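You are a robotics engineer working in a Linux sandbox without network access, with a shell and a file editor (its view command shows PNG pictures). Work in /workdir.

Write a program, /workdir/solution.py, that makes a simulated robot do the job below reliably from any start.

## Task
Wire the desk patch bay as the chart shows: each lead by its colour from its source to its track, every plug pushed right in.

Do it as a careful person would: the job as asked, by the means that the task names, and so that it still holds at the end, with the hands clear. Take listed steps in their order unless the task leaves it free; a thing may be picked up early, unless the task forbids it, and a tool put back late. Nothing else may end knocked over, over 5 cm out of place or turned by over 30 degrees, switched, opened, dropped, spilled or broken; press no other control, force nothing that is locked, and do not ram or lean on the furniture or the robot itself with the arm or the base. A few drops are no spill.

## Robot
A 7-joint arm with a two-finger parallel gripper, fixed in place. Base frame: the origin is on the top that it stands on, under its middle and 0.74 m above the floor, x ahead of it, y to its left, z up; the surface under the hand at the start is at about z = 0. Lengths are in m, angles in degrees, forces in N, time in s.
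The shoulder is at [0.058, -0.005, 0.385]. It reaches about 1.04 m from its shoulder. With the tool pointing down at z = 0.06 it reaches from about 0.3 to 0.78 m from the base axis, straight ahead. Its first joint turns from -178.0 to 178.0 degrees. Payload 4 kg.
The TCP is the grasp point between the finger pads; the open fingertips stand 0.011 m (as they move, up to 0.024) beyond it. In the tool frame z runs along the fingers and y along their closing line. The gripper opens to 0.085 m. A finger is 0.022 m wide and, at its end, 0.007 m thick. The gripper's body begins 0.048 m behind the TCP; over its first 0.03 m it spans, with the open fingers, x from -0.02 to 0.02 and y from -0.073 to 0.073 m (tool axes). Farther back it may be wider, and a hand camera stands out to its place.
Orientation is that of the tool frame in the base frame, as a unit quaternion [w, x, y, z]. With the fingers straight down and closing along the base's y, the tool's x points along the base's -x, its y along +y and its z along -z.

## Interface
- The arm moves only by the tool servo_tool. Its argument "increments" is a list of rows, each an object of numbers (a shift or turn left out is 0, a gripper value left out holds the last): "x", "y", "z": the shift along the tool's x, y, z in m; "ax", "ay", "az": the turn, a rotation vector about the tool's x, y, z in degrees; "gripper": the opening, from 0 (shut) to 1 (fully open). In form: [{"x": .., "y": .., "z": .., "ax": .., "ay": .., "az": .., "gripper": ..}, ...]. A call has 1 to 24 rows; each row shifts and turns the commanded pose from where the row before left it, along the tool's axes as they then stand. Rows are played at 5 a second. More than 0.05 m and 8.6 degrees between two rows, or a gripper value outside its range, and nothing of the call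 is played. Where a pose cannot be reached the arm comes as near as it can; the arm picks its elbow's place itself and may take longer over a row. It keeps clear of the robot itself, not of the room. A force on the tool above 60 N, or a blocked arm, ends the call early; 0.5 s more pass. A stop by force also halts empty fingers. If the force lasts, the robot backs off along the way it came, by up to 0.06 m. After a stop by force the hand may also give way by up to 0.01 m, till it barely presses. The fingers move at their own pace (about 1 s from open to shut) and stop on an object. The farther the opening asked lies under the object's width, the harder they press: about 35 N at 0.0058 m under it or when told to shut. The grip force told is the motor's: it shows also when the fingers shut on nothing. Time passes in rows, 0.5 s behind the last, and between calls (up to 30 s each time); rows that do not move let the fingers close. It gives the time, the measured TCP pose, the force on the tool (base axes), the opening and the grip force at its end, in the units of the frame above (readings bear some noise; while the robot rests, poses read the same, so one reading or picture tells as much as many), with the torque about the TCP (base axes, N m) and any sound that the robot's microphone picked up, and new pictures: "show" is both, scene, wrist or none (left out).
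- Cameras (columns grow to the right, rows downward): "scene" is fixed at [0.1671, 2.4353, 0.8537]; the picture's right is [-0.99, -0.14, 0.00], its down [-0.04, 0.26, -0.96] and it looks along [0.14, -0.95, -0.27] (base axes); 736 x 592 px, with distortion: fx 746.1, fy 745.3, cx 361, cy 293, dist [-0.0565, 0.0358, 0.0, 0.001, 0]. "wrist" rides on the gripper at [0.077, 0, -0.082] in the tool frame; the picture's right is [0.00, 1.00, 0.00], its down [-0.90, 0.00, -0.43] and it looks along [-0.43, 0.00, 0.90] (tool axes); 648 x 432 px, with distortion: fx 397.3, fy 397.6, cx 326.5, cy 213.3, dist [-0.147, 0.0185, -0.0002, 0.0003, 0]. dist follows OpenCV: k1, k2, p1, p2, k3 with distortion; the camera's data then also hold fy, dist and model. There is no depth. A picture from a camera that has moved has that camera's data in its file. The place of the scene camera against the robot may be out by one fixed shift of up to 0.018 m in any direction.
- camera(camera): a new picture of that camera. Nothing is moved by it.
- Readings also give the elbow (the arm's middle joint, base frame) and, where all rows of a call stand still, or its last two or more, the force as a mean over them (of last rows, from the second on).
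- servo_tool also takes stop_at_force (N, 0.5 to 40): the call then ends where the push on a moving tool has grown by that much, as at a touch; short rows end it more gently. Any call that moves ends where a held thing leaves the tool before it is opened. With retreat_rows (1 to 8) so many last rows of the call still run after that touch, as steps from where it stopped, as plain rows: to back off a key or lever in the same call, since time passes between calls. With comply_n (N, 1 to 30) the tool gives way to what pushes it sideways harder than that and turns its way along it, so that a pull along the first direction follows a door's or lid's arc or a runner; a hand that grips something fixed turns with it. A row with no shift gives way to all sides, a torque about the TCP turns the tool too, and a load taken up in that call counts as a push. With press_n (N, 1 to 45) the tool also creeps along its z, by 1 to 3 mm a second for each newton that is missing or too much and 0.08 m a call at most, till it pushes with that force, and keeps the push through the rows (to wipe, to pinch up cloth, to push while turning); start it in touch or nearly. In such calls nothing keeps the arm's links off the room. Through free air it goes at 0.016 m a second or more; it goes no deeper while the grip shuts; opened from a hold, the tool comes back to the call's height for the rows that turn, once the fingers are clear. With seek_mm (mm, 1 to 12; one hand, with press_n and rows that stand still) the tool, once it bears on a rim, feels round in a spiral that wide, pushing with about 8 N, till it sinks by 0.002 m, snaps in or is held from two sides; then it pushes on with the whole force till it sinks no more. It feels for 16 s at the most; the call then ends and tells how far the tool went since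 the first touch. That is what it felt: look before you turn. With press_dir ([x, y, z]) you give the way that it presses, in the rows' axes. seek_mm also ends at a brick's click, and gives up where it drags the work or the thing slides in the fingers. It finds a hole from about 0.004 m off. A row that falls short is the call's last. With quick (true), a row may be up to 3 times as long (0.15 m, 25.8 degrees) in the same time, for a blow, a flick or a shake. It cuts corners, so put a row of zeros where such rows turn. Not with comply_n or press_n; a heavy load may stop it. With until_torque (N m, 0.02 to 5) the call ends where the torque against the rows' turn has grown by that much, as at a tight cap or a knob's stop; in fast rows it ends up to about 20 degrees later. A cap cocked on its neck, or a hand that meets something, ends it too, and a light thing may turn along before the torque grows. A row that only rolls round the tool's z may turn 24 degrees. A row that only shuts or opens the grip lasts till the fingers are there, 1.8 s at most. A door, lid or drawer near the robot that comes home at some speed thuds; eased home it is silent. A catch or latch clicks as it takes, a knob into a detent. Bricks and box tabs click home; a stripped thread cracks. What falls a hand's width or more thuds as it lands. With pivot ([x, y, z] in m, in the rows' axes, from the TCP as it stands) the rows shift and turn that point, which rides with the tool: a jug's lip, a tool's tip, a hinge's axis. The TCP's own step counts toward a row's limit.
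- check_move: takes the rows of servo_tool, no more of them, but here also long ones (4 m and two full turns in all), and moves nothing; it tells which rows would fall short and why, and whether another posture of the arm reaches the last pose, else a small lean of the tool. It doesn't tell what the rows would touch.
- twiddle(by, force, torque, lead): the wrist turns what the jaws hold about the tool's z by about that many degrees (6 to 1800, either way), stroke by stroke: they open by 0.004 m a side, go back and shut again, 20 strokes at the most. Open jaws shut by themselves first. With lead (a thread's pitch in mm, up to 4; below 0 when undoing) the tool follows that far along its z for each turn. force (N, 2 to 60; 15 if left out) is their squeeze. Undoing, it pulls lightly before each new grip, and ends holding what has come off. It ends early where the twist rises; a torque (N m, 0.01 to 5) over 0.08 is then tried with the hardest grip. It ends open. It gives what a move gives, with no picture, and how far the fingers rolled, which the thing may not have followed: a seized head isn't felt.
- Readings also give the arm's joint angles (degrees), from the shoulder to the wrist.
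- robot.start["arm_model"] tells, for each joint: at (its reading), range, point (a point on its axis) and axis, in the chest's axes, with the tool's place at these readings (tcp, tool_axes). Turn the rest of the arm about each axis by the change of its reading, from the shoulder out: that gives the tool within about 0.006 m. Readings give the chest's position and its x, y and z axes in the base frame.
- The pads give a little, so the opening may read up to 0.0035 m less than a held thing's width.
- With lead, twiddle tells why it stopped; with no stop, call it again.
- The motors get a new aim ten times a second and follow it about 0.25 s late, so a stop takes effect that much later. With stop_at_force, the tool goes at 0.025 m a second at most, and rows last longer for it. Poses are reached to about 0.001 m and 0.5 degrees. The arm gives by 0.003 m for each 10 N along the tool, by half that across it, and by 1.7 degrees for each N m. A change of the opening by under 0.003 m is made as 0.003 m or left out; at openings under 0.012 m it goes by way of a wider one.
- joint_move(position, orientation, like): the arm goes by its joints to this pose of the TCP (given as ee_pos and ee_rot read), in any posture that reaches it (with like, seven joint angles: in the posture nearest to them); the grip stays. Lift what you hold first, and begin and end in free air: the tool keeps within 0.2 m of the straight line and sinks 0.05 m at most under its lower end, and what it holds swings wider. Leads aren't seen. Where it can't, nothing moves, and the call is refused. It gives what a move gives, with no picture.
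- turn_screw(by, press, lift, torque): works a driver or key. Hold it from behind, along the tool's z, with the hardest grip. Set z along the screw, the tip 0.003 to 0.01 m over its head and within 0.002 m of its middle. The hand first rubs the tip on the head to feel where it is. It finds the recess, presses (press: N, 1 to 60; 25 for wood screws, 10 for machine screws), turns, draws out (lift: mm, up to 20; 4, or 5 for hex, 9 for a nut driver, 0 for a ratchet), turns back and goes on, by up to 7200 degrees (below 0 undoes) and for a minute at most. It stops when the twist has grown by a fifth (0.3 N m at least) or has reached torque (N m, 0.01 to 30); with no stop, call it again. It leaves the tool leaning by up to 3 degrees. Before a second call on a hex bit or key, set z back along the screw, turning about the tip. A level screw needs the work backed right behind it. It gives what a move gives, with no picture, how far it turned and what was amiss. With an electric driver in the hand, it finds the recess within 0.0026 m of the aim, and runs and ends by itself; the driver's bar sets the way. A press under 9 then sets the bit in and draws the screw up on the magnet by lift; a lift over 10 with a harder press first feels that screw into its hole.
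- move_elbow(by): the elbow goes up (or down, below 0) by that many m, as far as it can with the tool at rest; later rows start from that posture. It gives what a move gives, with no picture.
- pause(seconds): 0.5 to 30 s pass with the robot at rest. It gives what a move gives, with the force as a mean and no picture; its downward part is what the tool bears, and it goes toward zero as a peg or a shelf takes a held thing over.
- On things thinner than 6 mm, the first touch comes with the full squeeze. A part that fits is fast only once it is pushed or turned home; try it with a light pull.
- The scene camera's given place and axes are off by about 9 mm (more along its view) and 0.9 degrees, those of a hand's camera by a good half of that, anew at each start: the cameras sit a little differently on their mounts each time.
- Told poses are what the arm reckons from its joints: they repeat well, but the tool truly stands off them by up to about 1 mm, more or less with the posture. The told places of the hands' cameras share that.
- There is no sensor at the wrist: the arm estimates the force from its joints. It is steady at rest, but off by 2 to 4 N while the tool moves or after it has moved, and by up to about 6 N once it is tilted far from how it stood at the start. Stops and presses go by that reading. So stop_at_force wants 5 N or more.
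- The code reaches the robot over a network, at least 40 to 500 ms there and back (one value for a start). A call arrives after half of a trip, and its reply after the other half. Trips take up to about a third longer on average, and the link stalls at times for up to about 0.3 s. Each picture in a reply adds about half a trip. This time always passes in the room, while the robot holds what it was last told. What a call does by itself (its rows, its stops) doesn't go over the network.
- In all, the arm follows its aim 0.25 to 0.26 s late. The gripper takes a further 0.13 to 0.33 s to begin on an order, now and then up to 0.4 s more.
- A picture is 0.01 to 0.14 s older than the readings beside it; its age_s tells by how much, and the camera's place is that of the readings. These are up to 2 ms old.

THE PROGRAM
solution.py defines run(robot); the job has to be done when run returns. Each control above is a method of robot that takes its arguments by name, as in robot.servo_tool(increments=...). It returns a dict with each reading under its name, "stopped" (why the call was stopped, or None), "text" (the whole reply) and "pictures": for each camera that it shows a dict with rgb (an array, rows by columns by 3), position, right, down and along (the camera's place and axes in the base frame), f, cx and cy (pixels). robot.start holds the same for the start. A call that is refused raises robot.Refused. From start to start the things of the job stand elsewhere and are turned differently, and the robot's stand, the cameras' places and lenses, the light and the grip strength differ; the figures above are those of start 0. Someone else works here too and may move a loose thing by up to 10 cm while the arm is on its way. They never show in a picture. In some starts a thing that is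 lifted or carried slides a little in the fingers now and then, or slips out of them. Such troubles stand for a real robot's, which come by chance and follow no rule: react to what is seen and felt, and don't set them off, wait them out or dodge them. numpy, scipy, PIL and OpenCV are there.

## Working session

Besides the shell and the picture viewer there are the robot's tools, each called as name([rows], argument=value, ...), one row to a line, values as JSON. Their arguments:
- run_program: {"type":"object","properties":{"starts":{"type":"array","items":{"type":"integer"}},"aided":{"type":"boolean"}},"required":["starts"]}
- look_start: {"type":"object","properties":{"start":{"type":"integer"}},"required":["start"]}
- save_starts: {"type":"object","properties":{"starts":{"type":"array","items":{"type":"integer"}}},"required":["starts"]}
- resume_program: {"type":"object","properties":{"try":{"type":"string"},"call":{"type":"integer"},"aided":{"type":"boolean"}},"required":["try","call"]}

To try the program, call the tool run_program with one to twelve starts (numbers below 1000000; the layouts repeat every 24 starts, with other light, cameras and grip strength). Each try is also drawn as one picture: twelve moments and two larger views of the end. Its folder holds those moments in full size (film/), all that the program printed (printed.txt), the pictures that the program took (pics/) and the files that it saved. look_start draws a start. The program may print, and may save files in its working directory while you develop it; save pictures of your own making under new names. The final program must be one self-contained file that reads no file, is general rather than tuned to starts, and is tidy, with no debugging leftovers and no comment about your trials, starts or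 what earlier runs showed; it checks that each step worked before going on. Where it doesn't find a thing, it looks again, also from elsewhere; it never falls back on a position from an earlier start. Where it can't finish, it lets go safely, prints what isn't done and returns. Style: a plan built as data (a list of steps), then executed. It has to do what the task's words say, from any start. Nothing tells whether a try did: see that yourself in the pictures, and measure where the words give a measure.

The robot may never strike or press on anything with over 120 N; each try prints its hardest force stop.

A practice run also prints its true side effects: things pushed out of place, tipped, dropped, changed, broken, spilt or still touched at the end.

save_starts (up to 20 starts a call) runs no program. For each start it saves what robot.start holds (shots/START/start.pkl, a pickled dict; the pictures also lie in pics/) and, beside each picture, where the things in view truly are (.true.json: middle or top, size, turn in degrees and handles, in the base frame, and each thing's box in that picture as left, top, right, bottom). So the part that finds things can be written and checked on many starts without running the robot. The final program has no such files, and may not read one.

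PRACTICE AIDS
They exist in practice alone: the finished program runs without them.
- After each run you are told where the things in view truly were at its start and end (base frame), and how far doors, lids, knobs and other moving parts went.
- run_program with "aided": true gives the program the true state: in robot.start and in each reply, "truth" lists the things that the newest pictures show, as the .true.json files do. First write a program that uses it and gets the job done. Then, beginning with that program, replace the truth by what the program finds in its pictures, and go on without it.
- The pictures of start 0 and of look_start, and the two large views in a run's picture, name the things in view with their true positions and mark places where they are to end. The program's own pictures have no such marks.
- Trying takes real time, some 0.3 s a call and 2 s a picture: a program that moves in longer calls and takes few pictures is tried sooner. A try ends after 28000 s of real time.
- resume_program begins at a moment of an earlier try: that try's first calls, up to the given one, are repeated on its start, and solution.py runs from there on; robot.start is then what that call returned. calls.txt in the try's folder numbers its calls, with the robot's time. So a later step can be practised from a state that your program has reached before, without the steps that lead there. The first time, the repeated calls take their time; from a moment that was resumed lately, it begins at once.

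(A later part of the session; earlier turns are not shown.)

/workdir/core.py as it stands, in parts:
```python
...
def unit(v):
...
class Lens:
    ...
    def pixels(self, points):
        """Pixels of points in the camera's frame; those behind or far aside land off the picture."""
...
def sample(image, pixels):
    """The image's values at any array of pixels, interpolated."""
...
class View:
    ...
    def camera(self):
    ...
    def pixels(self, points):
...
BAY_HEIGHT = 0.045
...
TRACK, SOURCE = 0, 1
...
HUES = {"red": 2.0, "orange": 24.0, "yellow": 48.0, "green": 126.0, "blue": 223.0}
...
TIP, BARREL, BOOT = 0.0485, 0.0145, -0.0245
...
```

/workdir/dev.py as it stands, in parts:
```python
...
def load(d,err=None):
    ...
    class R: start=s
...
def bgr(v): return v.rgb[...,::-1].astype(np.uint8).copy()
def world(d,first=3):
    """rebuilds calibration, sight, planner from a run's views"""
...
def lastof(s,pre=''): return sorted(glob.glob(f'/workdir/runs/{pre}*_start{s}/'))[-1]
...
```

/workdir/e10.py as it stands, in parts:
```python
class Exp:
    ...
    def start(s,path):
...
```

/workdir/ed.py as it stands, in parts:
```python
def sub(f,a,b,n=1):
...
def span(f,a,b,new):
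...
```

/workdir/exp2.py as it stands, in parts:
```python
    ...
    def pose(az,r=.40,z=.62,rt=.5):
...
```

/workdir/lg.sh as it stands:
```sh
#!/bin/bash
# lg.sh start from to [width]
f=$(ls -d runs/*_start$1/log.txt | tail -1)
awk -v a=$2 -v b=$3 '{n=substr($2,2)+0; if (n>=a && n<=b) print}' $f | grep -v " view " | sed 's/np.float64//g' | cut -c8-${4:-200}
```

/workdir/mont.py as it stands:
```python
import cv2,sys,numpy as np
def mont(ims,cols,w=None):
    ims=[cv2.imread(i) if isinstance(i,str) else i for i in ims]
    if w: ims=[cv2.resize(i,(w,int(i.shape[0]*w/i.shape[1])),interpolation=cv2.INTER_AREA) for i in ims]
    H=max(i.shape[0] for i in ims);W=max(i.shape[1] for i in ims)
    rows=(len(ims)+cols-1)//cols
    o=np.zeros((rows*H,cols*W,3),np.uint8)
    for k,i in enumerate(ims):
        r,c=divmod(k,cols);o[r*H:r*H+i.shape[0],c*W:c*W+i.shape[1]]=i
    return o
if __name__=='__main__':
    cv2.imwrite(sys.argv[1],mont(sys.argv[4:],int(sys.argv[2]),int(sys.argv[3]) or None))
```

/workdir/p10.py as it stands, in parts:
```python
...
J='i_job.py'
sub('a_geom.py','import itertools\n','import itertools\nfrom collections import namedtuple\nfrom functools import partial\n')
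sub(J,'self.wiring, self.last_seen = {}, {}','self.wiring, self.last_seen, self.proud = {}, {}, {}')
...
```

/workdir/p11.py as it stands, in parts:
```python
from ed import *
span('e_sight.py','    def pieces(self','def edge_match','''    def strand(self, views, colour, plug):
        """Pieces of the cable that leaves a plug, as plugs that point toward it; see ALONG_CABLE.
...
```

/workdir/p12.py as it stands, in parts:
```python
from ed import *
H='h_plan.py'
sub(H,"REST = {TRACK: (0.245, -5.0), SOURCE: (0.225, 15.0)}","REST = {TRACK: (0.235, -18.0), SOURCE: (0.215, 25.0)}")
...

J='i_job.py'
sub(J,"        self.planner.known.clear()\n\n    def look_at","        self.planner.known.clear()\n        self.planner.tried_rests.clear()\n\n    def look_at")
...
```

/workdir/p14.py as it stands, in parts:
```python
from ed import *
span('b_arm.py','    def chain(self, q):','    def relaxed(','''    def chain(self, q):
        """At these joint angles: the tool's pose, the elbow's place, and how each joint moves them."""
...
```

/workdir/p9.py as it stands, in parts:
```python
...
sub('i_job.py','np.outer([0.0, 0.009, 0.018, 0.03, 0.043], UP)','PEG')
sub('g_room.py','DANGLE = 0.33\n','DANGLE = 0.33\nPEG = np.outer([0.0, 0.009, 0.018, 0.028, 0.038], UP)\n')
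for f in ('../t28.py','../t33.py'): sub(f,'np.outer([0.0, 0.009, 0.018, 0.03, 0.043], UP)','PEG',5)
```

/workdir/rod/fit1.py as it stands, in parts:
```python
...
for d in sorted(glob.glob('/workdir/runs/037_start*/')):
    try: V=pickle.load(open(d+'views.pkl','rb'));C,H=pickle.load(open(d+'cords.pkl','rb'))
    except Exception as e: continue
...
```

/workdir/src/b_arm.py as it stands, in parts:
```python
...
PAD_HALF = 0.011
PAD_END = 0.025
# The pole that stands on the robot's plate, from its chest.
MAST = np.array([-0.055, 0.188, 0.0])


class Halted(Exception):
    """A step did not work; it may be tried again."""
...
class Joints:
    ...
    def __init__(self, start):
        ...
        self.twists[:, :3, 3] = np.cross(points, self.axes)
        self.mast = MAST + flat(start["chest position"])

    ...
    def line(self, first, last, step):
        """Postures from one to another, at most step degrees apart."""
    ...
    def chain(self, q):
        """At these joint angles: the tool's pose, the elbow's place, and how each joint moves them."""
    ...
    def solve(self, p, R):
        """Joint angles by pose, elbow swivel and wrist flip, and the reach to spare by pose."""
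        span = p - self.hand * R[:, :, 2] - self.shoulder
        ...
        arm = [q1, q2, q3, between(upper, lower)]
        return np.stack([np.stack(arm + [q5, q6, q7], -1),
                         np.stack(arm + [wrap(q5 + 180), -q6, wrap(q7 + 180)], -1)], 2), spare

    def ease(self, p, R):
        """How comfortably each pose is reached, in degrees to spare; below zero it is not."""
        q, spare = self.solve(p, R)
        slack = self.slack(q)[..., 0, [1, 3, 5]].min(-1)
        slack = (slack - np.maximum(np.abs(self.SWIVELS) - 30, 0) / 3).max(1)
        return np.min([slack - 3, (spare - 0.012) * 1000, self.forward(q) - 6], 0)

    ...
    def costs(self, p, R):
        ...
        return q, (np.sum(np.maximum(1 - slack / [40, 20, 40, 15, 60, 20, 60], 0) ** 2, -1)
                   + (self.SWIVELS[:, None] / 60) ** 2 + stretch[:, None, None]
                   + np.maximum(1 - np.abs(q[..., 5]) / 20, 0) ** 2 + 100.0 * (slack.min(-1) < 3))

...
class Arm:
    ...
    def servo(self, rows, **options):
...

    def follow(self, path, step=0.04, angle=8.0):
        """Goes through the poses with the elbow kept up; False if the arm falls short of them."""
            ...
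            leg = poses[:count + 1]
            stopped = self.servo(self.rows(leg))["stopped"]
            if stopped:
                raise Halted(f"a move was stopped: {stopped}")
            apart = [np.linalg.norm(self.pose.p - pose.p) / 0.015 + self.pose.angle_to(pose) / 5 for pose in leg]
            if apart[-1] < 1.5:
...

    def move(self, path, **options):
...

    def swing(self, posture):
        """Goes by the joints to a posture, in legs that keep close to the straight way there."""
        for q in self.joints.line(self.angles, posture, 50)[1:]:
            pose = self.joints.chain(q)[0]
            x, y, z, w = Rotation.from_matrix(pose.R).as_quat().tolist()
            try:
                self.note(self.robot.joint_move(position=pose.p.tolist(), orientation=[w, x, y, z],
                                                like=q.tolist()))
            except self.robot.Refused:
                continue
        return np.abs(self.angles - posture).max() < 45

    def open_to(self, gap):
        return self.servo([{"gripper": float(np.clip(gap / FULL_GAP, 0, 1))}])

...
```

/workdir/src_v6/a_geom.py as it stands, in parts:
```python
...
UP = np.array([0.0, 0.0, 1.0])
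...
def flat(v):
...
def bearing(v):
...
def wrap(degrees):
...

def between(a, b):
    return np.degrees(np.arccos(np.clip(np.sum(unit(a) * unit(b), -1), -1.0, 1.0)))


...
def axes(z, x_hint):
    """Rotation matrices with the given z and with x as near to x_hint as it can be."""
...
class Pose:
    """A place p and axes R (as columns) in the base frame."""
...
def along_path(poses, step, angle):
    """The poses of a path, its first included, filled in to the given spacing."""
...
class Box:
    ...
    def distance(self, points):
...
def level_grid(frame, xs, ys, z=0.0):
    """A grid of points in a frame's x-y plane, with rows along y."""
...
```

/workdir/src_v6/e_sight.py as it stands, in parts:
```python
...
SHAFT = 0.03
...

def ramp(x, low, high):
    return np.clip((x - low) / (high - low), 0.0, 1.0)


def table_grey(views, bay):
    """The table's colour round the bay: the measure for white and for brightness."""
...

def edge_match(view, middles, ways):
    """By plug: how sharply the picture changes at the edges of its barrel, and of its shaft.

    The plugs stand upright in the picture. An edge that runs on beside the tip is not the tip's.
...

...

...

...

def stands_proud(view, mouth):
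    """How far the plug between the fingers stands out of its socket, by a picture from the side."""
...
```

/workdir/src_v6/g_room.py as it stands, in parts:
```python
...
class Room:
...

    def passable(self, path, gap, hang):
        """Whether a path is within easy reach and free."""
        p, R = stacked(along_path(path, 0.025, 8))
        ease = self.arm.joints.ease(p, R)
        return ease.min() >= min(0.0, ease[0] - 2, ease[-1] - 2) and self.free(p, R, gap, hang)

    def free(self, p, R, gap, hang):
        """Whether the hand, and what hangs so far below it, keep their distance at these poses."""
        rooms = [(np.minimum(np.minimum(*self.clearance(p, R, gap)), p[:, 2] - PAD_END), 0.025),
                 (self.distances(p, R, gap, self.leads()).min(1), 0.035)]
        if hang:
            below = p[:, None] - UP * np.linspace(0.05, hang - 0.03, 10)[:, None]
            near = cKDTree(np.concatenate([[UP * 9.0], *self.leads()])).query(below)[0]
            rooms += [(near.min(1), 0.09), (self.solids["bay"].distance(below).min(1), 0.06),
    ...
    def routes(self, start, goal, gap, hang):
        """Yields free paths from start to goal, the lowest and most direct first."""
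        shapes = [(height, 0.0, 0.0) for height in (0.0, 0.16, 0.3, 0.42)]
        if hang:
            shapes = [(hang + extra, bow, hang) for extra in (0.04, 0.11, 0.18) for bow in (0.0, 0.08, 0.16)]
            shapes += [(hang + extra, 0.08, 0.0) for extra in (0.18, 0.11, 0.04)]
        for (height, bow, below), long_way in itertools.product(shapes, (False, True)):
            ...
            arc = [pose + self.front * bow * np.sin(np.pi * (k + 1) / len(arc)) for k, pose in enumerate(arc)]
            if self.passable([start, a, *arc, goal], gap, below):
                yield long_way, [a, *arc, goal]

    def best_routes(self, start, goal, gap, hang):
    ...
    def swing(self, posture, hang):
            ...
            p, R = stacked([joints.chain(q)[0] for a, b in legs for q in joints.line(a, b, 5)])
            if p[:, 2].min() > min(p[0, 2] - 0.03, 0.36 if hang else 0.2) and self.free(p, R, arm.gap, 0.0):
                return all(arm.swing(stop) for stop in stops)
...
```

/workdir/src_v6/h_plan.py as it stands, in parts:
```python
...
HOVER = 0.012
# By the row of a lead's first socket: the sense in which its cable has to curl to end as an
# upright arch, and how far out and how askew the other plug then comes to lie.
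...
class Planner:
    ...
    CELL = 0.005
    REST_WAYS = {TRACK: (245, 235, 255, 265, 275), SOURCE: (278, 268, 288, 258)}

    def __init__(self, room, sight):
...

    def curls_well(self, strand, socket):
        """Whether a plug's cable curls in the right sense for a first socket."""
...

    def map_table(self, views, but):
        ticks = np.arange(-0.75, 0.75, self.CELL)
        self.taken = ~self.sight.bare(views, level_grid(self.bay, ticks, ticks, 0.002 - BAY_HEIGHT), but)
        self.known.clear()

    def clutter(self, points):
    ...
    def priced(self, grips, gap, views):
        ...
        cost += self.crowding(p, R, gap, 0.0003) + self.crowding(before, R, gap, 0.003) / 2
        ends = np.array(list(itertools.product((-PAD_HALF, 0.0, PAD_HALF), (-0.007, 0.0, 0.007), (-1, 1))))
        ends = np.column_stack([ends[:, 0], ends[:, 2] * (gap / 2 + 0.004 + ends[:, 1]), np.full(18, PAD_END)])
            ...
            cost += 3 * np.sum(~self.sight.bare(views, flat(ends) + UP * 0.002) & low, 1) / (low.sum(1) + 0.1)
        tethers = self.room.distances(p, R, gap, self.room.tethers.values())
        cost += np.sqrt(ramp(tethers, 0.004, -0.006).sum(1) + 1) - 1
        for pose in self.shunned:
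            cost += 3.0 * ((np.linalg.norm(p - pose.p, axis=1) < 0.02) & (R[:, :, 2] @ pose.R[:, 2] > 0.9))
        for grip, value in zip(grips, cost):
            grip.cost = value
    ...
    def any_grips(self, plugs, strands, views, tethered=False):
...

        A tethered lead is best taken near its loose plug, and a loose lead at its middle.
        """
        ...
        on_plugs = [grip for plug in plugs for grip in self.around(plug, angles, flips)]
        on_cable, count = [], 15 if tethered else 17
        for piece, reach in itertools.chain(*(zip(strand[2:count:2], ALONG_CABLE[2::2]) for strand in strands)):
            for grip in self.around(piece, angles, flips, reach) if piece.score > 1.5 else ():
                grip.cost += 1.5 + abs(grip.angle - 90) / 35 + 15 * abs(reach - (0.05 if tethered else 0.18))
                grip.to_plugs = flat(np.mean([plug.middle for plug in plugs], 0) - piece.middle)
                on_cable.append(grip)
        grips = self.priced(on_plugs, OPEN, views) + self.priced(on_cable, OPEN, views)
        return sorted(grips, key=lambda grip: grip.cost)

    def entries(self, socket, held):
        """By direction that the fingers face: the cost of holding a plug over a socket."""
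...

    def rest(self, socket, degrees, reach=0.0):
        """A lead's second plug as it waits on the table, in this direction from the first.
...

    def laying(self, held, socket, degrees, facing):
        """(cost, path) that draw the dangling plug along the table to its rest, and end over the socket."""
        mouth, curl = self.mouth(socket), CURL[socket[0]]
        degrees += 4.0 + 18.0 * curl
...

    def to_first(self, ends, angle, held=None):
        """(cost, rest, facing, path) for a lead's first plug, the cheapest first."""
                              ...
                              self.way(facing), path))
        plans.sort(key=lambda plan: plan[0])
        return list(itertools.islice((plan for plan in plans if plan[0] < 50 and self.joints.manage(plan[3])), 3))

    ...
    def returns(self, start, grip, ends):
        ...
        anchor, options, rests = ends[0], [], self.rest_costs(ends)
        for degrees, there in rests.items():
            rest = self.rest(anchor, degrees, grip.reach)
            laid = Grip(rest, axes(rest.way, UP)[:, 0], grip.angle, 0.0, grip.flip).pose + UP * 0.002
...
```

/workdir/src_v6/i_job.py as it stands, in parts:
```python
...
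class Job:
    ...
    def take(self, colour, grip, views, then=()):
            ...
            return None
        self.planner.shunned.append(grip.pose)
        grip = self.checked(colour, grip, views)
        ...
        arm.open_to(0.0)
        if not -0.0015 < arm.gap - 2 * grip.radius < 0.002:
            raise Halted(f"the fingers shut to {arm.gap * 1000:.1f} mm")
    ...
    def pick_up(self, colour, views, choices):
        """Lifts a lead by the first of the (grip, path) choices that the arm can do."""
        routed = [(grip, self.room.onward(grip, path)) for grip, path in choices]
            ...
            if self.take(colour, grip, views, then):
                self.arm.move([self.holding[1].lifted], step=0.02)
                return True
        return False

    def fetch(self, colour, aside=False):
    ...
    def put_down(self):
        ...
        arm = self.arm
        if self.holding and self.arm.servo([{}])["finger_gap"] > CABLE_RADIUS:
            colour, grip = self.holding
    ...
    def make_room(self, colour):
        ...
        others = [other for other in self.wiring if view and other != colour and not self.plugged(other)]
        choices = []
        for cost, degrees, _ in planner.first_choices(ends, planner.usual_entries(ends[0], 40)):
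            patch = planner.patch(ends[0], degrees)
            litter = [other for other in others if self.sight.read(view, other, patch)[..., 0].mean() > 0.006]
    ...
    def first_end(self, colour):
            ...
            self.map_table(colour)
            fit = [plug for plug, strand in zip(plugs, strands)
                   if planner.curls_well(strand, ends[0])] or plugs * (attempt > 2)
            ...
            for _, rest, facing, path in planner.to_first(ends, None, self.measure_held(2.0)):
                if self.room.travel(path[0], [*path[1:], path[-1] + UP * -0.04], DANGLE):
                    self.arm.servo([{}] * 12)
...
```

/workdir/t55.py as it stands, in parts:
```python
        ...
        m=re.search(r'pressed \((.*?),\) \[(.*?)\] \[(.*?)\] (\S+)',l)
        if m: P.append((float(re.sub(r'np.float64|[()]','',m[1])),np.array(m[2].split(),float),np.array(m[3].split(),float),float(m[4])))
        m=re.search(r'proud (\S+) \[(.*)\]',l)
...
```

```bash
cd /workdir && cp -r src src_v7 && cat > p15.py <<'EOF'
from ed import *
# ramp to geometry
sub('e_sight.py','''def ramp(x, low, high):
    return np.clip((x - low) / (high - low), 0.0, 1.0)


''','')
sub('a_geom.py','''def between(a, b):''','''def ramp(x, low, high):
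    return np.clip((x - low) / (high - low), 0.0, 1.0)


def between(a, b):''')
# mast
sub('b_arm.py','''# The pole that stands on the robot's plate, from its chest.
MAST = np.array([-0.055, 0.188, 0.0])
''','''# The robot's own mast, and what lies behind it, from the foot of its chest.
MAST = (-0.4, 0.0, 0.0), (-0.055, 0.188, 1.0)
''')
sub('b_arm.py','''        self.mast = MAST + flat(start["chest position"])''','''        self.mast = Box(*MAST, Pose(flat(start["chest position"]), np.eye(3)))''')
sub('b_arm.py','''"""Joint angles by pose, elbow swivel and wrist flip, and the reach to spare by pose."""''',
'''"""Joint angles by pose, elbow swivel and wrist flip; the reach to spare; the room to the mast."""''')
sub('b_arm.py','''        return np.stack([np.stack(arm + [q5, q6, q7], -1),
                         np.stack(arm + [wrap(q5 + 180), -q6, wrap(q7 + 180)], -1)], 2), spare
''','''        links = self.shoulder + elbow + np.multiply.outer((0.0, 0.1, 0.2, 0.3), lower)
        room = (self.mast.distance(links) - 0.055 - 0.04 * ramp(links[..., 2], 0.68, 0.74)).min(0)
        return np.stack([np.stack(arm + [q5, q6, q7], -1),
                         np.stack(arm + [wrap(q5 + 180), -q6, wrap(q7 + 180)], -1)], 2), spare, room
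''')
sub('b_arm.py','''        q, spare = self.solve(p, R)
        slack = self.slack(q)[..., 0, [1, 3, 5]].min(-1)
''','''        q, spare, room = self.solve(p, R)
        slack = np.minimum(self.slack(q)[..., 0, [1, 3, 5]].min(-1), 3 + 1000 * room)
''')
sub('b_arm.py','''        q, spare = self.solve(p, R)
        slack = self.slack(q)
''','''        q, spare, room = self.solve(p, R)
        slack = self.slack(q)
''')
sub('b_arm.py','''                   + (self.SWIVELS[:, None] / 60) ** 2 + stretch[:, None, None]
''','''                   + ((self.SWIVELS / 60) ** 2 + stretch[:, None] + 1.5 * ramp(room, 0.03, 0.0)
                      + 100.0 * (room < 0))[..., None]
''')
# swing by rows
span('b_arm.py','    def swing(self, posture):','    def open_to','''    def swing(self, posture):
        """Leads the tool the way that it takes when each joint turns evenly to a posture."""
        joints = self.joints
        for stop in joints.line(self.angles, posture, 50)[1:]:
            way = [joints.chain(q)[0] for q in joints.line(self.angles, stop, 7)[1:]]
            rows = self.rows(along_path([self.pose, *way], 0.045, 8))
            for first in range(0, len(rows), 24):
                self.play(rows[first:first + 24])
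        return np.abs(self.angles - posture).max() < 45

''')
sub('b_arm.py','''    def follow(self, path''','''    def play(self, rows):
        stopped = self.servo(rows)["stopped"]
        if stopped:
            raise Halted(f"a move was stopped: {stopped}")

    def follow(self, path''')
sub('b_arm.py','''            stopped = self.servo(self.rows(leg))["stopped"]
            if stopped:
                raise Halted(f"a move was stopped: {stopped}")
''','''            self.play(self.rows(leg))
''')
# brushing routes
sub('g_room.py','''    def passable(self, path, gap, hang):
        """Whether a path is within easy reach and free."""''','''    def passable(self, path, gap, hang, things):
        """Whether a path is within easy reach and free."""''')
sub('g_room.py','''and self.free(p, R, gap, hang)

    def free(self, p, R, gap, hang):''','''and self.free(p, R, gap, hang, things)

    def free(self, p, R, gap, hang, things):''')
sub('g_room.py','''(self.distances(p, R, gap, self.leads()).min(1), 0.035)]''','''(self.distances(p, R, gap, things).min(1), 0.035)]''')
sub('g_room.py','''np.concatenate([[UP * 9.0], *self.leads()])).query(below)''','''np.concatenate([[UP * 9.0], *things])).query(below)''')
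sub('g_room.py','''self.free(p, R, arm.gap, 0.0):''','''self.free(p, R, arm.gap, 0.0, self.leads()):''')
sub('g_room.py','''"""Yields free paths from start to goal, the lowest and most direct first."""''',
'''"""Yields free paths from start to goal, the lowest and most direct first.

        Last come those that brush past cables on the way up or down.
        """
        leads, pegs, brushing = self.leads(), self.pegs.values(), []''')
sub('g_room.py','''            if self.passable([start, a, *arc, goal], gap, below):
                yield long_way, [a, *arc, goal]
''','''            if self.passable([start, a, *arc, goal], gap, below, leads):
                yield long_way, [a, *arc, goal]
            elif height >= 0.3:
                brushing.append((long_way, [a, *arc], below))
        for long_way, top, below in brushing:
            if self.passable(top, gap, below, leads) and all(
                    self.passable(leg, gap, 0.0, pegs) for leg in ([start, top[0]], [top[-1], goal])):
                yield long_way, [*top, goal]
''')
# rests by curl
span('h_plan.py',"# By the row of a lead's first socket","LEAN = ",'''# By the row of a lead's first socket: the sense in which its cable has to curl so that its arch
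# keeps off the sockets that are still to be filled.
CURL = {TRACK: 1, SOURCE: -1}
# By that sense: how far out and how askew the other plug comes to lie, and in which directions.
REST = {1: (0.235, -18.0), -1: (0.215, 25.0)}
REST_WAYS = {1: (245, 235, 255, 265, 275), -1: (278, 268, 288, 258)}
''')
sub('h_plan.py','''    REST_WAYS = {TRACK: (245, 235, 255, 265, 275), SOURCE: (278, 268, 288, 258)}
''','')
span('h_plan.py','    def curls_well','    def map_table','''    def curl(self, strand):
        """The sense in which a plug's cable curls, or 0 if it hardly does."""
        bearings = bearing(np.array([piece.way for piece in strand[6:] if piece.score > 0.5]).reshape(-1, 3))
        turned = self.side * wrap(np.diff(bearings)).sum()
        return int(-np.sign(turned)) * (abs(turned) > 60)

''')
sub('h_plan.py','''0.002 - BAY_HEIGHT), but)
        self.known.clear()
''','''0.002 - BAY_HEIGHT), but)
''')
span('h_plan.py','    def rest(self','    def laying','''    def rest(self, socket, curl, degrees, reach=0.0):
        """A lead's second plug as it waits on the table, in this direction from the first.

        With reach, it is the piece of its cable that is so far along.
        """
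        out, skew = REST[curl]
        rise = 0.45 * max(reach - 0.03, 0.0)
        return Plug(flat(self.mouth(socket)) + self.way(degrees) * (out - 0.65 * reach) + UP * (PLUG_RADIUS + rise),
                    self.way(degrees + skew * (1 - 4 * reach)) - UP * min(10 * rise, 0.3))

    def patch(self, socket, curl, degrees):
        """Points on the table that should be bare for a plug to wait there."""
        rest = self.rest(socket, curl, degrees)
        return level_grid(Pose(flat(rest.middle), axes(UP, rest.way)), np.arange(-0.05, 0.07, 0.004),
                          np.arange(-0.044, 0.045, 0.004), CABLE_RADIUS)

    def second_cost(self, ends, curl, degrees):
        plans = self.to_second(self.rest(ends[0], curl, degrees), (), ends, 1)
        return min([plan[0] for plan in plans] + [35.0])

    def rest_costs(self, ends):
        """By (curl, direction) of a rest: the cost of going on from there, where the plug may lie a little off.

        The last lead may curl either way.
        """
        usual, last = CURL[ends[0][0]], len(self.room.pegs) >= 10
        return {(curl, degrees): ((degrees - REST_WAYS[curl][0]) / 25) ** 2 + 2.0 * (curl != usual) + np.dot(
            [self.recalled(self.second_cost, ends, curl, degrees + off) for off in (-10, 0, 10)], (0.25, 0.5, 0.25))
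            for curl in (usual, -usual)[:1 + last] for degrees in REST_WAYS[curl]}

    def curls(self, ends):
        """The senses in which a lead may curl, the better one first."""
        rests = self.rest_costs(ends)
        good = [rest for rest in sorted(rests, key=rests.get) if rests[rest] < min(rests.values()) + 6]
        return list(dict.fromkeys(curl for curl, _ in good))

    def first_choices(self, ends, curl, entries):
        """(cost, direction of the rest, direction that the fingers face) for a lead's first plug."""
        rests, ahead = self.rest_costs(ends), 17.5 - 7.5 * curl
        least = min(rests.values())
        return [min(((rests[curl, degrees] - least) / 2 + cost + (wrap(facing + ahead - degrees) / 35) ** 2,
                     degrees, facing) for facing, cost in entries.items()) for degrees in REST_WAYS[curl]]

''')
sub('h_plan.py','def laying(self, held, socket, degrees, facing):','def laying(self, held, socket, curl, degrees, facing):')
sub('h_plan.py','mouth, curl = self.mouth(socket), CURL[socket[0]]','mouth = self.mouth(socket)')
span('h_plan.py','    def to_first','        plans.sort(key=lambda plan: plan[0])\n        return list(itertools.islice','''    def to_first(self, ends, curl, angle, held=None):
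        """(cost, rest, facing, path) for a lead's first plug, the cheapest first."""
        socket, plans = ends[0], []
        entries = self.entries(socket, held) if held else self.recalled(self.usual_entries, socket, angle)
        held = held or held_at(angle)
        for cost, degrees, facing in self.first_choices(ends, curl, entries):
            cost += 30 * self.clutter(self.patch(socket, curl, degrees)).mean()
            for extra, path in self.laying(held, socket, curl, degrees, facing):
                plans.append((cost + extra + self.carry_cost(held, path[:-1]), self.rest(socket, curl, degrees),
                              self.way(facing), path))
''')
sub('h_plan.py','''        for degrees, there in rests.items():
            rest = self.rest(anchor, degrees, grip.reach)''','''        for (curl, degrees), there in rests.items():
            rest = self.rest(anchor, curl, degrees, grip.reach)''')
# cluttered grips
span('h_plan.py','        ends = np.array(list(itertools.product((-PAD_HALF','        tethers = self.room','''        tips = np.array([[(x, side * (gap / 2 + y), PAD_END) for x in (-PAD_HALF, 0.0, PAD_HALF)
                          for y in np.arange(-0.004, 0.0081, 0.002)] for side in (-1, 1)])
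        tips = tips @ R.transpose(0, 2, 1)[:, None] + p[:, None, None]
        cost += 100.0 * (tips[..., 2].min((1, 2)) < -0.0015)
        if views:
            low = tips[..., 2] < 0.012
            bare = np.any([self.sight.bare([view], flat(tips) + UP * 0.002) for view in views], 0)
            cost += 8 * ramp(np.max(np.sum(low & ~bare, 2) / (low.sum(2) + 0.1), 1), 0.0, 0.25)
''')
span('h_plan.py','        for pose in self.shunned:','        for grip, value in zip','''        for failed in self.shunned:
            near = np.linalg.norm([grip.plug.middle - failed.plug.middle for grip in grips], axis=1) < 0.012
            cost += near * (2.5 + 2.0 * (R[:, :, 2] @ failed.pose.R[:, 2] > 0.9))
''')
sub('i_job.py','self.planner.shunned.append(grip.pose)','self.planner.shunned.append(grip)')
span('h_plan.py','        on_cable, count = [], 15','        grips = self.priced(on_plugs','''        on_cable, count = [], 15 if tethered else 17
        for plug, strand in zip(plugs, strands):
            for piece, reach in zip(strand[2:count:2], ALONG_CABLE[2::2]):
                near = tethered or reach < 0.1
                off = abs(reach - 0.05) + 0.04 * (not tethered) if near else abs(reach - 0.18)
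                for grip in self.around(piece, angles, flips, reach) if piece.score > 1.5 else ():
                    grip.cost += 1.5 + abs(grip.angle - 90) / 35 + 15 * off
                    grip.to_plugs = flat(np.mean([end.middle for end in ([plug] if near else plugs)], 0) - piece.middle)
                    on_cable.append(grip)
''')
sub('h_plan.py','''A tethered lead is best taken near its loose plug, and a loose lead at its middle.''','''The cable is best taken near a loose plug, or at its middle if both plugs are loose.''')
# job: curls
sub('i_job.py','''        choices = []
        for cost, degrees, _ in planner.first_choices(ends, planner.usual_entries(ends[0], 40)):
            patch = planner.patch(ends[0], degrees)''','''        choices, curl = [], CURL[ends[0][0]]
        for cost, degrees, _ in planner.first_choices(ends, curl, planner.usual_entries(ends[0], 40)):
            patch = planner.patch(ends[0], curl, degrees)''')
span('i_job.py','            fit = [plug for plug, strand','                if self.room.travel(path[0], [*path[1:], path[-1]','''            curls, plans = planner.curls(ends), []
            for plug, strand in zip(plugs, strands):
                curl = planner.curl(strand)
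                if curl in curls or attempt > 2:
                    curl = curl if curl in curls else curls[0]
                    plans += [(grip.cost + plan[0] + ((grip.angle - 38) / 12) ** 2, curl, grip, plan[3])
                              for grip in planner.plug_grips(plug, views)[:6] if grip.cost < 5 + 3 * attempt
                              for plan in planner.to_first(ends, curl, grip.angle)[:1]]
            plans.sort(key=lambda plan: plan[0])
            taken = self.pick_up(colour, views, [plan[2:] for plan in plans[:4]])
            if not taken:
                self.fetch(colour)
                continue
            curl = next(plan[1] for plan in plans if plan[2] is taken)
            for _, rest, facing, path in planner.to_first(ends, curl, None, self.measure_held(2.0)):
''')
sub('i_job.py','''"""Lifts a lead by the first of the (grip, path) choices that the arm can do."""''','''"""Lifts a lead by the first of the (grip, path) choices that the arm can do; returns that grip."""''')
sub('i_job.py','''                self.arm.move([self.holding[1].lifted], step=0.02)
                return True
        return False
''','''                self.arm.move([self.holding[1].lifted], step=0.02)
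                return grip
        return None
''')
sub('i_job.py','if not -0.0015 < arm.gap - 2 * grip.radius < 0.002:','if not (-0.0037 if grip.reach else -0.0015) < arm.gap - 2 * grip.radius < 0.002:')
sub('i_job.py','["finger_gap"] > CABLE_RADIUS:','["finger_gap"] > CABLE_RADIUS / 2:')
EOF
python3 p15.py && ./build.sh trace.py && cat t54.py | head -30; cat t53.py
```

```text
from dev import *
D=pickle.load(open('proud.pkl','rb'))
def crop(o,extra=''):
    v=o['view'];c=np.int32(v.pixels(o['mouth']+UP*.025));im=bgr(v)
    for z in (0,.004,.033,.043): cv2.circle(im,tuple(np.int32(v.pixels(o['mouth']+UP*z)).tolist()),1,(255,0,255),-1)
    im=cv2.copyMakeBorder(im,100,100,100,100,0)[c[1]:c[1]+200,c[0]+40:c[0]+160].copy();cv2.putText(im,o['tag']+' %.0f'%o['old']+extra,(2,12),0,.42,(0,255,255));return im
if __name__=='__main__':
    bad=[o for o in D if (o['true'] is not None and abs(o['old']-o['true'])>1.6) or (o['true'] is None and o['tag'][:2]=='18')]
    cv2.imwrite('v/a.png',mont([crop(o) for o in bad[:16]+[o for o in D if o['colour']=='white'][:28:2]],10))
# dataset of the pictures that judged a standing plug
from dev import *
import re
out=[]
for d in [d for r in ('035','037') for d in sorted(glob.glob(f'/workdir/runs/{r}_start*/')) if os.path.exists(d+'views.pkl')]:
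    arm,V,room,sight,pl=world(d);n=0;seen={}
    for l in open(d+'log.txt'):
        m=re.search(r'view (\d+)',l)
        if m: k=int(m[1])
        m=re.search(r'> (first_end|second_end|mend) (\w+)',l)
        if m: c=m[2]
        m=re.search(r'proud (\S+) \[(.*)\]',l)
        if m:
            v=V[k];S=sight.bay.out(SOCKETS.reshape(-1,3));i=np.linalg.norm(flat(S-v.tool.out(CORNER)),axis=1).argmin()
            seen[i]=seen.get(i,0)+1
            if seen[i]>5: continue
            v.grey=None;v.layers={}
            out.append(dict(tag='%s:%d'%(d.split('start')[-1][:-1],k),run=d[-14:],colour=c,view=v,mouth=S[i],old=float(m[1]),true=(float(m[2].split(',')[0])-.052)*1000 if m[2] else None,grey=sight.grey))
pickle.dump(out,open('proud.pkl','wb'))
print(len(out),[(o['tag'],o['colour'],o['old'],o['true'] and round(o['true'])) for o in out if (o['true'] is not None and abs(o['old']-o['true'])>1.6) or (o['true'] is None and o['tag'][:2]=='18')])
```

```bash
cd /workdir && cat > p16.py <<'EOF'
from ed import *
span('e_sight.py','def stands_proud',None,'')
s=open('src/e_sight.py').read().rstrip()+'\n';open('src/e_sight.py','w').write(s)
sub('e_sight.py','''

def edge_match''','''
    def tinted(self, view, colour, plug):
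        """The share of a barrel between the fingers that has the colour, if only dimly."""
        across = unit(np.cross(plug.way, plug.middle - view.camera.p))
        points = plug.at(np.linspace(-0.0105, 0.0105, 8))[:, None] + np.outer((-0.004, 0.0, 0.004), across)
        rgb = sample(cv2.GaussianBlur(view.rgb, (0, 0), 1), view.pixels(points)) / self.grey
        hue, strength, value = cv2.split(cv2.cvtColor(rgb, cv2.COLOR_RGB2HSV))
        if colour in HUES:
            return np.mean((np.abs(wrap(hue - HUES[colour])) < 25) & (strength > 0.3))
        return np.mean((strength < 0.3) & (value > 0.15))

    def stands_proud(self, view, colour, mouth):
        """How far the plug between the fingers stands out of its socket; None if the view leaves a doubt."""
        middles = level_grid(Pose(mouth + UP * (TIP - SHAFT), axes(np.cross(UP, view.tool.R[:, 1]), UP)),
                             np.arange(-0.003, SHAFT, 0.0002), np.arange(-0.002, 0.0021, 0.0005)).reshape(-1, 3)
        match = edge_match(view, middles, np.tile(-UP, (len(middles), 1)))[0]
        plug = Plug(middles[match.argmax()], -UP, match.max())
        if plug.score > 2.0 and plug.score + self.tinted(view, colour, plug) > 2.75:
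            return plug.at(TIP - SHAFT)[2] - mouth[2]
        return None


def edge_match''')
EOF
python3 p16.py && ./build.sh && cat > t57.py <<'EOF'
from dev import *
from multiprocessing import Pool
def one(d):
    arm,V,room,sight,pl=world(d);o=[]
    for k,c,m,w,T in pickle.load(open(d+'cords.pkl','rb'))[1]:
        v=V[k];P=Plug(m,w).moved(v.tool)
        sc=sum(edge_match(v,P.middle[None],P.way[None]))[0]
        o.append((round(float(sight.tinted(v,c,P)),2),round(float(sc),2),int(between(w,UP)),c,'%s:%d'%(d.split('/')[-2],k)))
    return o
if __name__=='__main__':
    D=[d for r in ('035','037') for d in sorted(glob.glob(f'/workdir/runs/{r}_start*/')) if os.path.exists(d+'views.pkl')]
    o=sum(Pool(2).map(one,D),[]);pickle.dump(o,open('held57.pkl','wb'))
    print(len(o));print(*sorted(o)[:30],sep='\n');print();print(*sorted(o,key=lambda r:r[0]+r[1])[:20],sep='\n')
    print(*[r for r in o if 'start18' in r[4] and r[3]=='orange'],sep='\n')
EOF
timeout 500 python3 t57.py
```

```text
449
(0.08, 3.14, 36, 'white', '037_start15:240')
(0.29, 3.67, 33, 'white', '037_start12:244')
(0.33, 3.93, 47, 'white', '037_start12:278')
(0.46, 3.46, 36, 'white', '035_start2:36')
(0.5, 3.2, 43, 'white', '035_start8:248')
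(0.5, 4.29, 48, 'white', '037_start13:226')
(0.54, 3.39, 49, 'white', '037_start18:28')
(0.58, 3.29, 49, 'white', '037_start15:239')
(0.58, 3.76, 45, 'white', '037_start12:279')
(0.58, 4.11, 36, 'white', '037_start12:245')
(0.62, 4.04, 51, 'white', '035_start7:232')
(0.67, 3.62, 39, 'blue', '037_start12:295')
(0.67, 3.98, 59, 'white', '035_start7:197')
(0.67, 4.24, 51, 'green', '037_start12:168')
(0.71, 3.57, 36, 'white', '037_start6:254')
(0.71, 3.87, 38, 'blue', '037_start12:294')
(0.75, 3.44, 41, 'green', '035_start10:89')
(0.75, 3.5, 52, 'blue', '035_start8:106')
(0.75, 3.75, 50, 'green', '037_start12:167')
(0.75, 4.24, 48, 'white', '035_start0:296')
(0.79, 3.27, 31, 'green', '037_start15:343')
(0.79, 3.43, 41, 'green', '035_start1:112')
(0.79, 3.69, 53, 'blue', '035_start0:124')
(0.79, 4.01, 40, 'green', '035_start0:165')
(0.79, 4.03, 42, 'green', '037_start6:138')
(0.79, 4.05, 32, 'green', '037_start15:342')
(0.79, 4.07, 44, 'green', '037_start12:154')
(0.83, 2.76, 43, 'white', '035_start8:247')
(0.83, 3.52, 42, 'white', '035_start8:246')
(0.83, 3.57, 42, 'green', '037_start9:109')

(0.08, 3.14, 36, 'white', '037_start15:240')
(0.83, 2.76, 43, 'white', '035_start8:247')
(0.5, 3.2, 43, 'white', '035_start8:248')
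(0.58, 3.29, 49, 'white', '037_start15:239')
(0.96, 2.91, 45, 'white', '037_start15:241')
(0.46, 3.46, 36, 'white', '035_start2:36')
(0.54, 3.39, 49, 'white', '037_start18:28')
(0.29, 3.67, 33, 'white', '037_start12:244')
(0.79, 3.27, 31, 'green', '037_start15:343')
(1.0, 3.12, 48, 'green', '035_start8:153')
(0.75, 3.44, 41, 'green', '035_start10:89')
(1.0, 3.21, 54, 'white', '037_start12:277')
(0.79, 3.43, 41, 'green', '035_start1:112')
(0.75, 3.5, 52, 'blue', '035_start8:106')
(0.33, 3.93, 47, 'white', '037_start12:278')
(0.92, 3.35, 53, 'red', '035_start10:164')
(0.71, 3.57, 36, 'white', '037_start6:254')
(0.67, 3.62, 39, 'blue', '037_start12:295')
(1.0, 3.34, 50, 'red', '035_start2:323')
(0.58, 3.76, 45, 'white', '037_start12:279')
(1.0, 4.02, 55, 'orange', '037_start18:70')
(1.0, 3.71, 52, 'orange', '037_start18:71')
(1.0, 3.76, 54, 'orange', '037_start18:72')
(1.0, 3.89, 54, 'orange', '037_start18:73')
(1.0, 3.86, 61, 'orange', '037_start18:74')
(1.0, 3.94, 61, 'orange', '037_start18:75')
(1.0, 3.99, 61, 'orange', '037_start18:76')
(1.0, 3.92, 69, 'orange', '037_start18:77')
(1.0, 3.82, 69, 'orange', '037_start18:78')
(1.0, 4.12, 39, 'orange', '037_start18:110')
(1.0, 3.53, 41, 'orange', '037_start18:111')
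(1.0, 4.1, 42, 'orange', '037_start18:112')
(1.0, 4.19, 43, 'orange', '037_start18:113')
(1.0, 3.78, 16, 'orange', '037_start18:153')
(1.0, 3.69, 22, 'orange', '037_start18:154')
(1.0, 3.36, 10, 'orange', '037_start18:155')
(1.0, 3.62, 19, 'orange', '037_start18:156')
```

```bash
cd /workdir && cat > t58.py <<'EOF'
from dev import *
import sys
d=lastof(int(sys.argv[1]),sys.argv[2]);arm,V,room,sight,pl=world(d);ims=[]
H={h[0]:h for h in pickle.load(open(d+'cords.pkl','rb'))[1]}
for k in map(int,sys.argv[3:]):
    v=V[k];im=bgr(v)
    if k in H:
        P=Plug(H[k][2],H[k][3]).moved(v.tool)
        for a in (BOOT,-BARREL,BARREL,TIP-SHAFT,TIP): cv2.circle(im,tuple(np.int32(v.pixels(P.at(a))).tolist()),2,(255,0,255),-1)
    im=im[60:,150:500].copy();cv2.putText(im,str(k),(3,14),0,.5,(0,255,255),1);ims.append(im)
cv2.imwrite('v/a.png',mont(ims,4))
EOF
timeout 300 python3 t58.py 18 037 151 152 153 154 155 156 157 158; ./lg.sh 18 715 790 170 | tail -42
```

```text
#716 plugs orange ['Plug([ 0.4641 -0.173   0.0086] [-0.09  0.99 -0.11] 0.69)']
#716 found orange (-0.030 -0.105 0.009 h40) r73 D265
#716 to second [(19.7, 30, 260, 0.18), (19.9, 30, 270, 0.18), (20.0, 35, 265, 0.18), (20.2, 40, 265, 0.18), (21.3, 35, 275, 0.18)] 1.1s
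#716 > take orange Grip( a30 c11.4 Plug([ 0.4641 -0.173   0.0086] [-0.09  0.99 -0.11] 1.00)) [V148, V149, V150] [Pose([ 0.471 -0.184  0.065] z[-0.07  0.8  -0.59]),
#721 checked Plug([ 0.4643 -0.1728  0.0076] [-0.11  0.99 -0.06] 0.81) 
#723 checked Plug([ 0.4597 -0.17    0.0067] [-0.08  1.   -0.01] 0.68) 
#728 in hand Plug([-0.0055  0.0002  0.0279] [ 0.27 -0.05  0.96] 3.66) 0.0137 
#732 > insert [1, 5] [-0.564 -0.826  0.   ] 
#733 in hand Plug([-0.0051 -0.0011  0.0296] [ 0.39 -0.06  0.92] 3.50) 0.0127 
#735 in hand Plug([-0.0107 -0.0011  0.0309] [ 0.17 -0.06  0.98] 3.04) 0.0127 
#737 in hand Plug([-0.0091 -0.0013  0.0329] [ 0.32 -0.08  0.94] 3.40) 0.0127 
#742 pressed (10,) [ 0.6354 -0.129   0.1141] [5.4 2.  8.1] 0.0127
#744 pressed ((15.4),) [ 0.6357 -0.1287  0.1139] [ 3.2  2.3 15.3] 0.0127
#746 pressed ((24.4),) [ 0.6387 -0.1246  0.1112] [ 1.8  4.2 23.9] 0.0127
#751 proud 4.0 []
#756 pressed ((18.299999999999997),) [ 0.6219 -0.1402  0.0761] [0.1 0.7 6.8] 0.0
#758 pressed ((29.9),) [ 0.6227 -0.1407  0.0716] [-7.5  4.6 30.6] 0.0
#763 proud 7.4 []
#768 pressed ((20.1),) [ 0.6228 -0.1398  0.0716] [-0.6  1.  10.3] 0.0
#770 pressed ((33.3),) [ 0.6232 -0.1405  0.0707] [-8.2  3.3 34.3] 0.0
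#774 proud 3.2 []
#774 > comb Pose([ 0.621 -0.14   0.073] z[-0.14 -0.3  -0.94]) 
#777 STOP stopped in row 4: the force on the tool changed by as much as was aske [0.6226, -0.136, 0.0758] [3.0, 0.1, 4.3]
```

View /workdir/v/a.png

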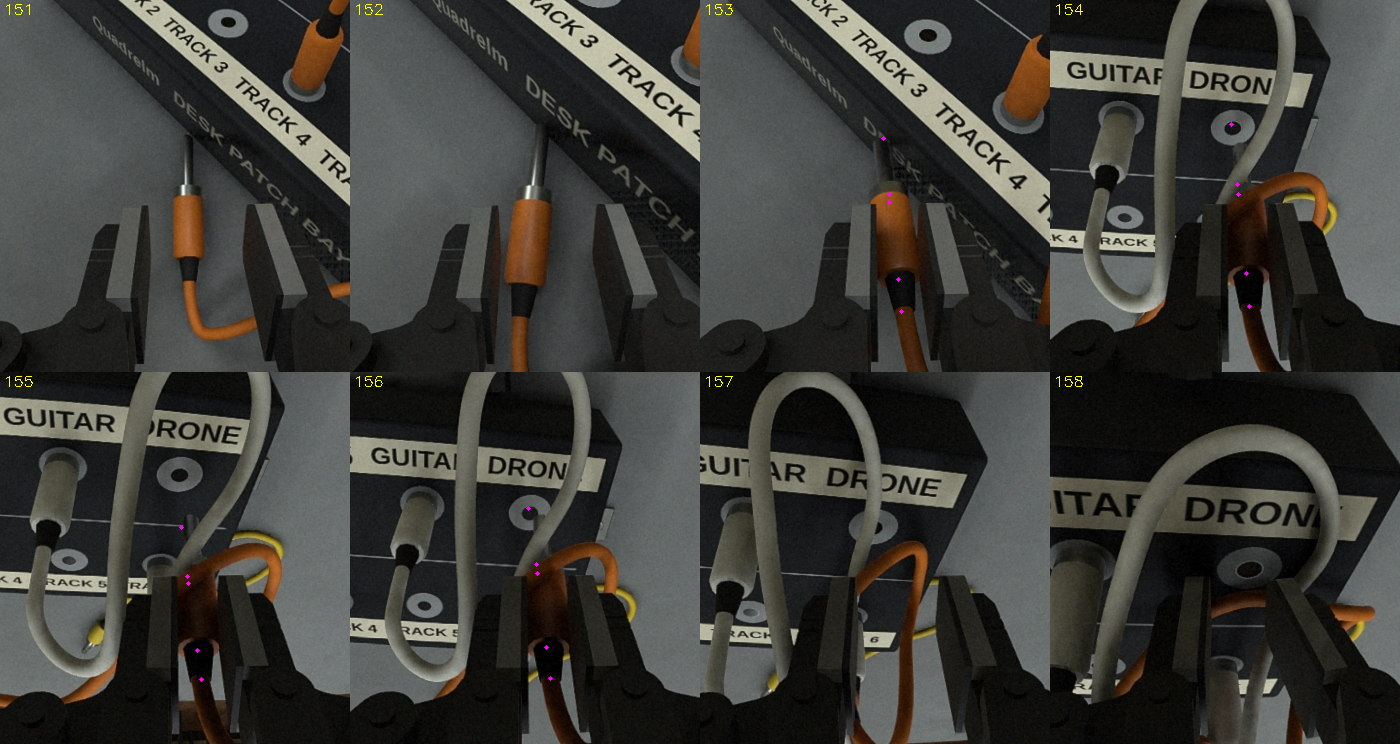

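```bash
cd /workdir && cat > t59.py <<'EOF'
import re,glob,pickle,numpy as np
from dev import *
out=[]
for d in [d for r in ('035','037') for d in sorted(glob.glob(f'/workdir/runs/{r}_start*/')) if os.path.exists(d+'views.pkl')]:
    L=open(d+'log.txt').read().replace('np.float64','').split('\n');V=pickle.load(open(d+'views.pkl','rb'))
    bz=float(re.search(r'bay \[\s*\S+\s+\S+\s+(\S+?)\s*\]','\n'.join(L))[1])
    cur=None
    for l in L:
        m=re.search(r'view (\d+)',l)
        if m: k=int(m[1])
        if '> insert' in l: cur=dict(n=l.split()[1],P=[],H=[])
        if cur is None: continue
        m=re.search(r'in hand Plug\(\[(.*?)\] \[(.*?)\] (\S+)\)',l)
        if m: cur['H'].append(Plug(np.array(m[1].split(),float),np.array(m[2].split(),float)));cur['k']=k
        m=re.search(r'pressed \(+([\d.]+).*?\[(.*?)\] \[(.*?)\]',l)
        if m: cur['P'].append((float(m[1]),float(m[2].split()[2]),float(m[3].split()[2])))
        m=re.search(r'proud (\S+)',l)
        if m:
            h=cur['H'][-1];z0=bz+h.at(TIP)@h.way
            jumps=[np.linalg.norm(a.at(TIP)-b.at(TIP))*1000 for a,b in zip(cur['H'],cur['H'][1:])]
            out.append(([round((z0-p[1])*1000) for p in cur['P']],float(m[1]),d.split('/')[-2]+cur['n'],np.round(jumps,1).tolist()));cur=None
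out.sort(key=lambda o:o[0][-1])
print(len(out));print(*out[:40],sep='\n');print([o[0][-1] for o in out[40:]])
print(sorted([o[3] for o in out if o[3]],key=max)[-25:])
EOF
timeout 500 python3 t59.py
```

```text
140
([10, 10], 20.0, '035_start10#303', [1.2])
([10, 10, 10], 21.0, '037_start15#202', [])
([9, 10], 26.2, '037_start18#1114', [2.4])
([10, 11], 20.2, '035_start0#527', [0.5])
([10, 11], 18.6, '037_start13#582', [])
([8, 8, 11], 4.0, '037_start18#732', [16.8, 9.0])
([11, 13], 18.8, '035_start2#395', [])
([12, 13], 18.2, '035_start8#328', [5.4, 0.6])
([12, 13], 17.0, '037_start6#385', [0.3])
([9, 18], 12.8, '037_start13#1682', [])
([18, 19], 11.6, '037_start12#1579', [])
([16, 19], 11.0, '037_start9#575', [0.4])
([18, 20], 10.2, '035_start0#1487', [0.4])
([19, 20], 9.8, '035_start1#286', [0.6])
([18, 20], 10.6, '035_start1#917', [])
([18, 20], 10.6, '035_start1#1553', [])
([17, 19, 20], 10.8, '035_start10#736', [])
([17, 20], 11.4, '035_start2#651', [0.9])
([18, 18, 20], 11.4, '035_start2#1400', [])
([12, 20], 11.0, '035_start7#299', [0.4])
([18, 20], 11.2, '035_start7#378', [0.3])
([18, 20], 11.2, '035_start7#1152', [])
([18, 20], 10.0, '037_start12#364', [5.1, 3.9])
([17, 20], 10.6, '037_start12#1327', [])
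([17, 20], 10.2, '037_start13#888', [0.4])
([19, 20], 11.0, '037_start15#1844', [])
([18, 20], 9.6, '037_start18#137', [0.6])
([17, 20], 10.8, '037_start6#192', [])
([18, 21], 9.8, '035_start1#981', [])
([19, 21], 10.4, '035_start1#1084', [0.6])
([18, 21], 10.2, '035_start1#1421', [])
([19, 21], 10.0, '035_start10#676', [])
([17, 21], 10.4, '035_start2#472', [0.2])
([13, 21], 11.4, '035_start2#893', [])
([17, 18, 21], 10.2, '035_start2#1171', [3.8, 1.9])
([12, 19, 21], 10.0, '035_start7#569', [4.9, 0.7])
([11, 21], 10.2, '035_start8#87', [])
([12, 21], 11.0, '035_start8#424', [])
([10, 11, 21], 10.4, '035_start8#525', [])
([13, 21], 11.4, '037_start12#136', [1.2])
[21, 21, 21, 21, 21, 21, 21, 22, 24, 24, 24, 25, 26, 26, 26, 27, 27, 27, 27, 27, 28, 28, 29, 29, 29, 30, 30, 30, 30, 30, 30, 30, 30, 30, 30, 30, 30, 30, 30, 30, 30, 30, 30, 30, 30, 30, 30, 30, 30, 30, 30, 30, 30, 30, 30, 30, 30, 31, 31, 31, 31, 31, 31, 31, 31, 31, 31, 31, 31, 31, 31, 31, 31, 31, 31, 31, 31, 31, 31, 31, 31, 31, 31, 31, 31, 31, 31, 31, 31, 31, 31, 31, 31, 31, 31, 32, 32, 32, 32, 33]
[[1.0], [1.0], [1.0], [1.1], [1.1], [1.2], [1.2], [1.3], [1.4], [1.7], [1.9], [2.1], [2.2], [2.4], [2.4], [3.4, 2.6], [3.5, 0.3], [3.7, 0.8], [3.8, 1.9], [4.9, 0.7], [5.1, 3.9], [5.4, 0.6], [10.6, 7.5], [11.9, 1.9], [16.8, 9.0]]
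```

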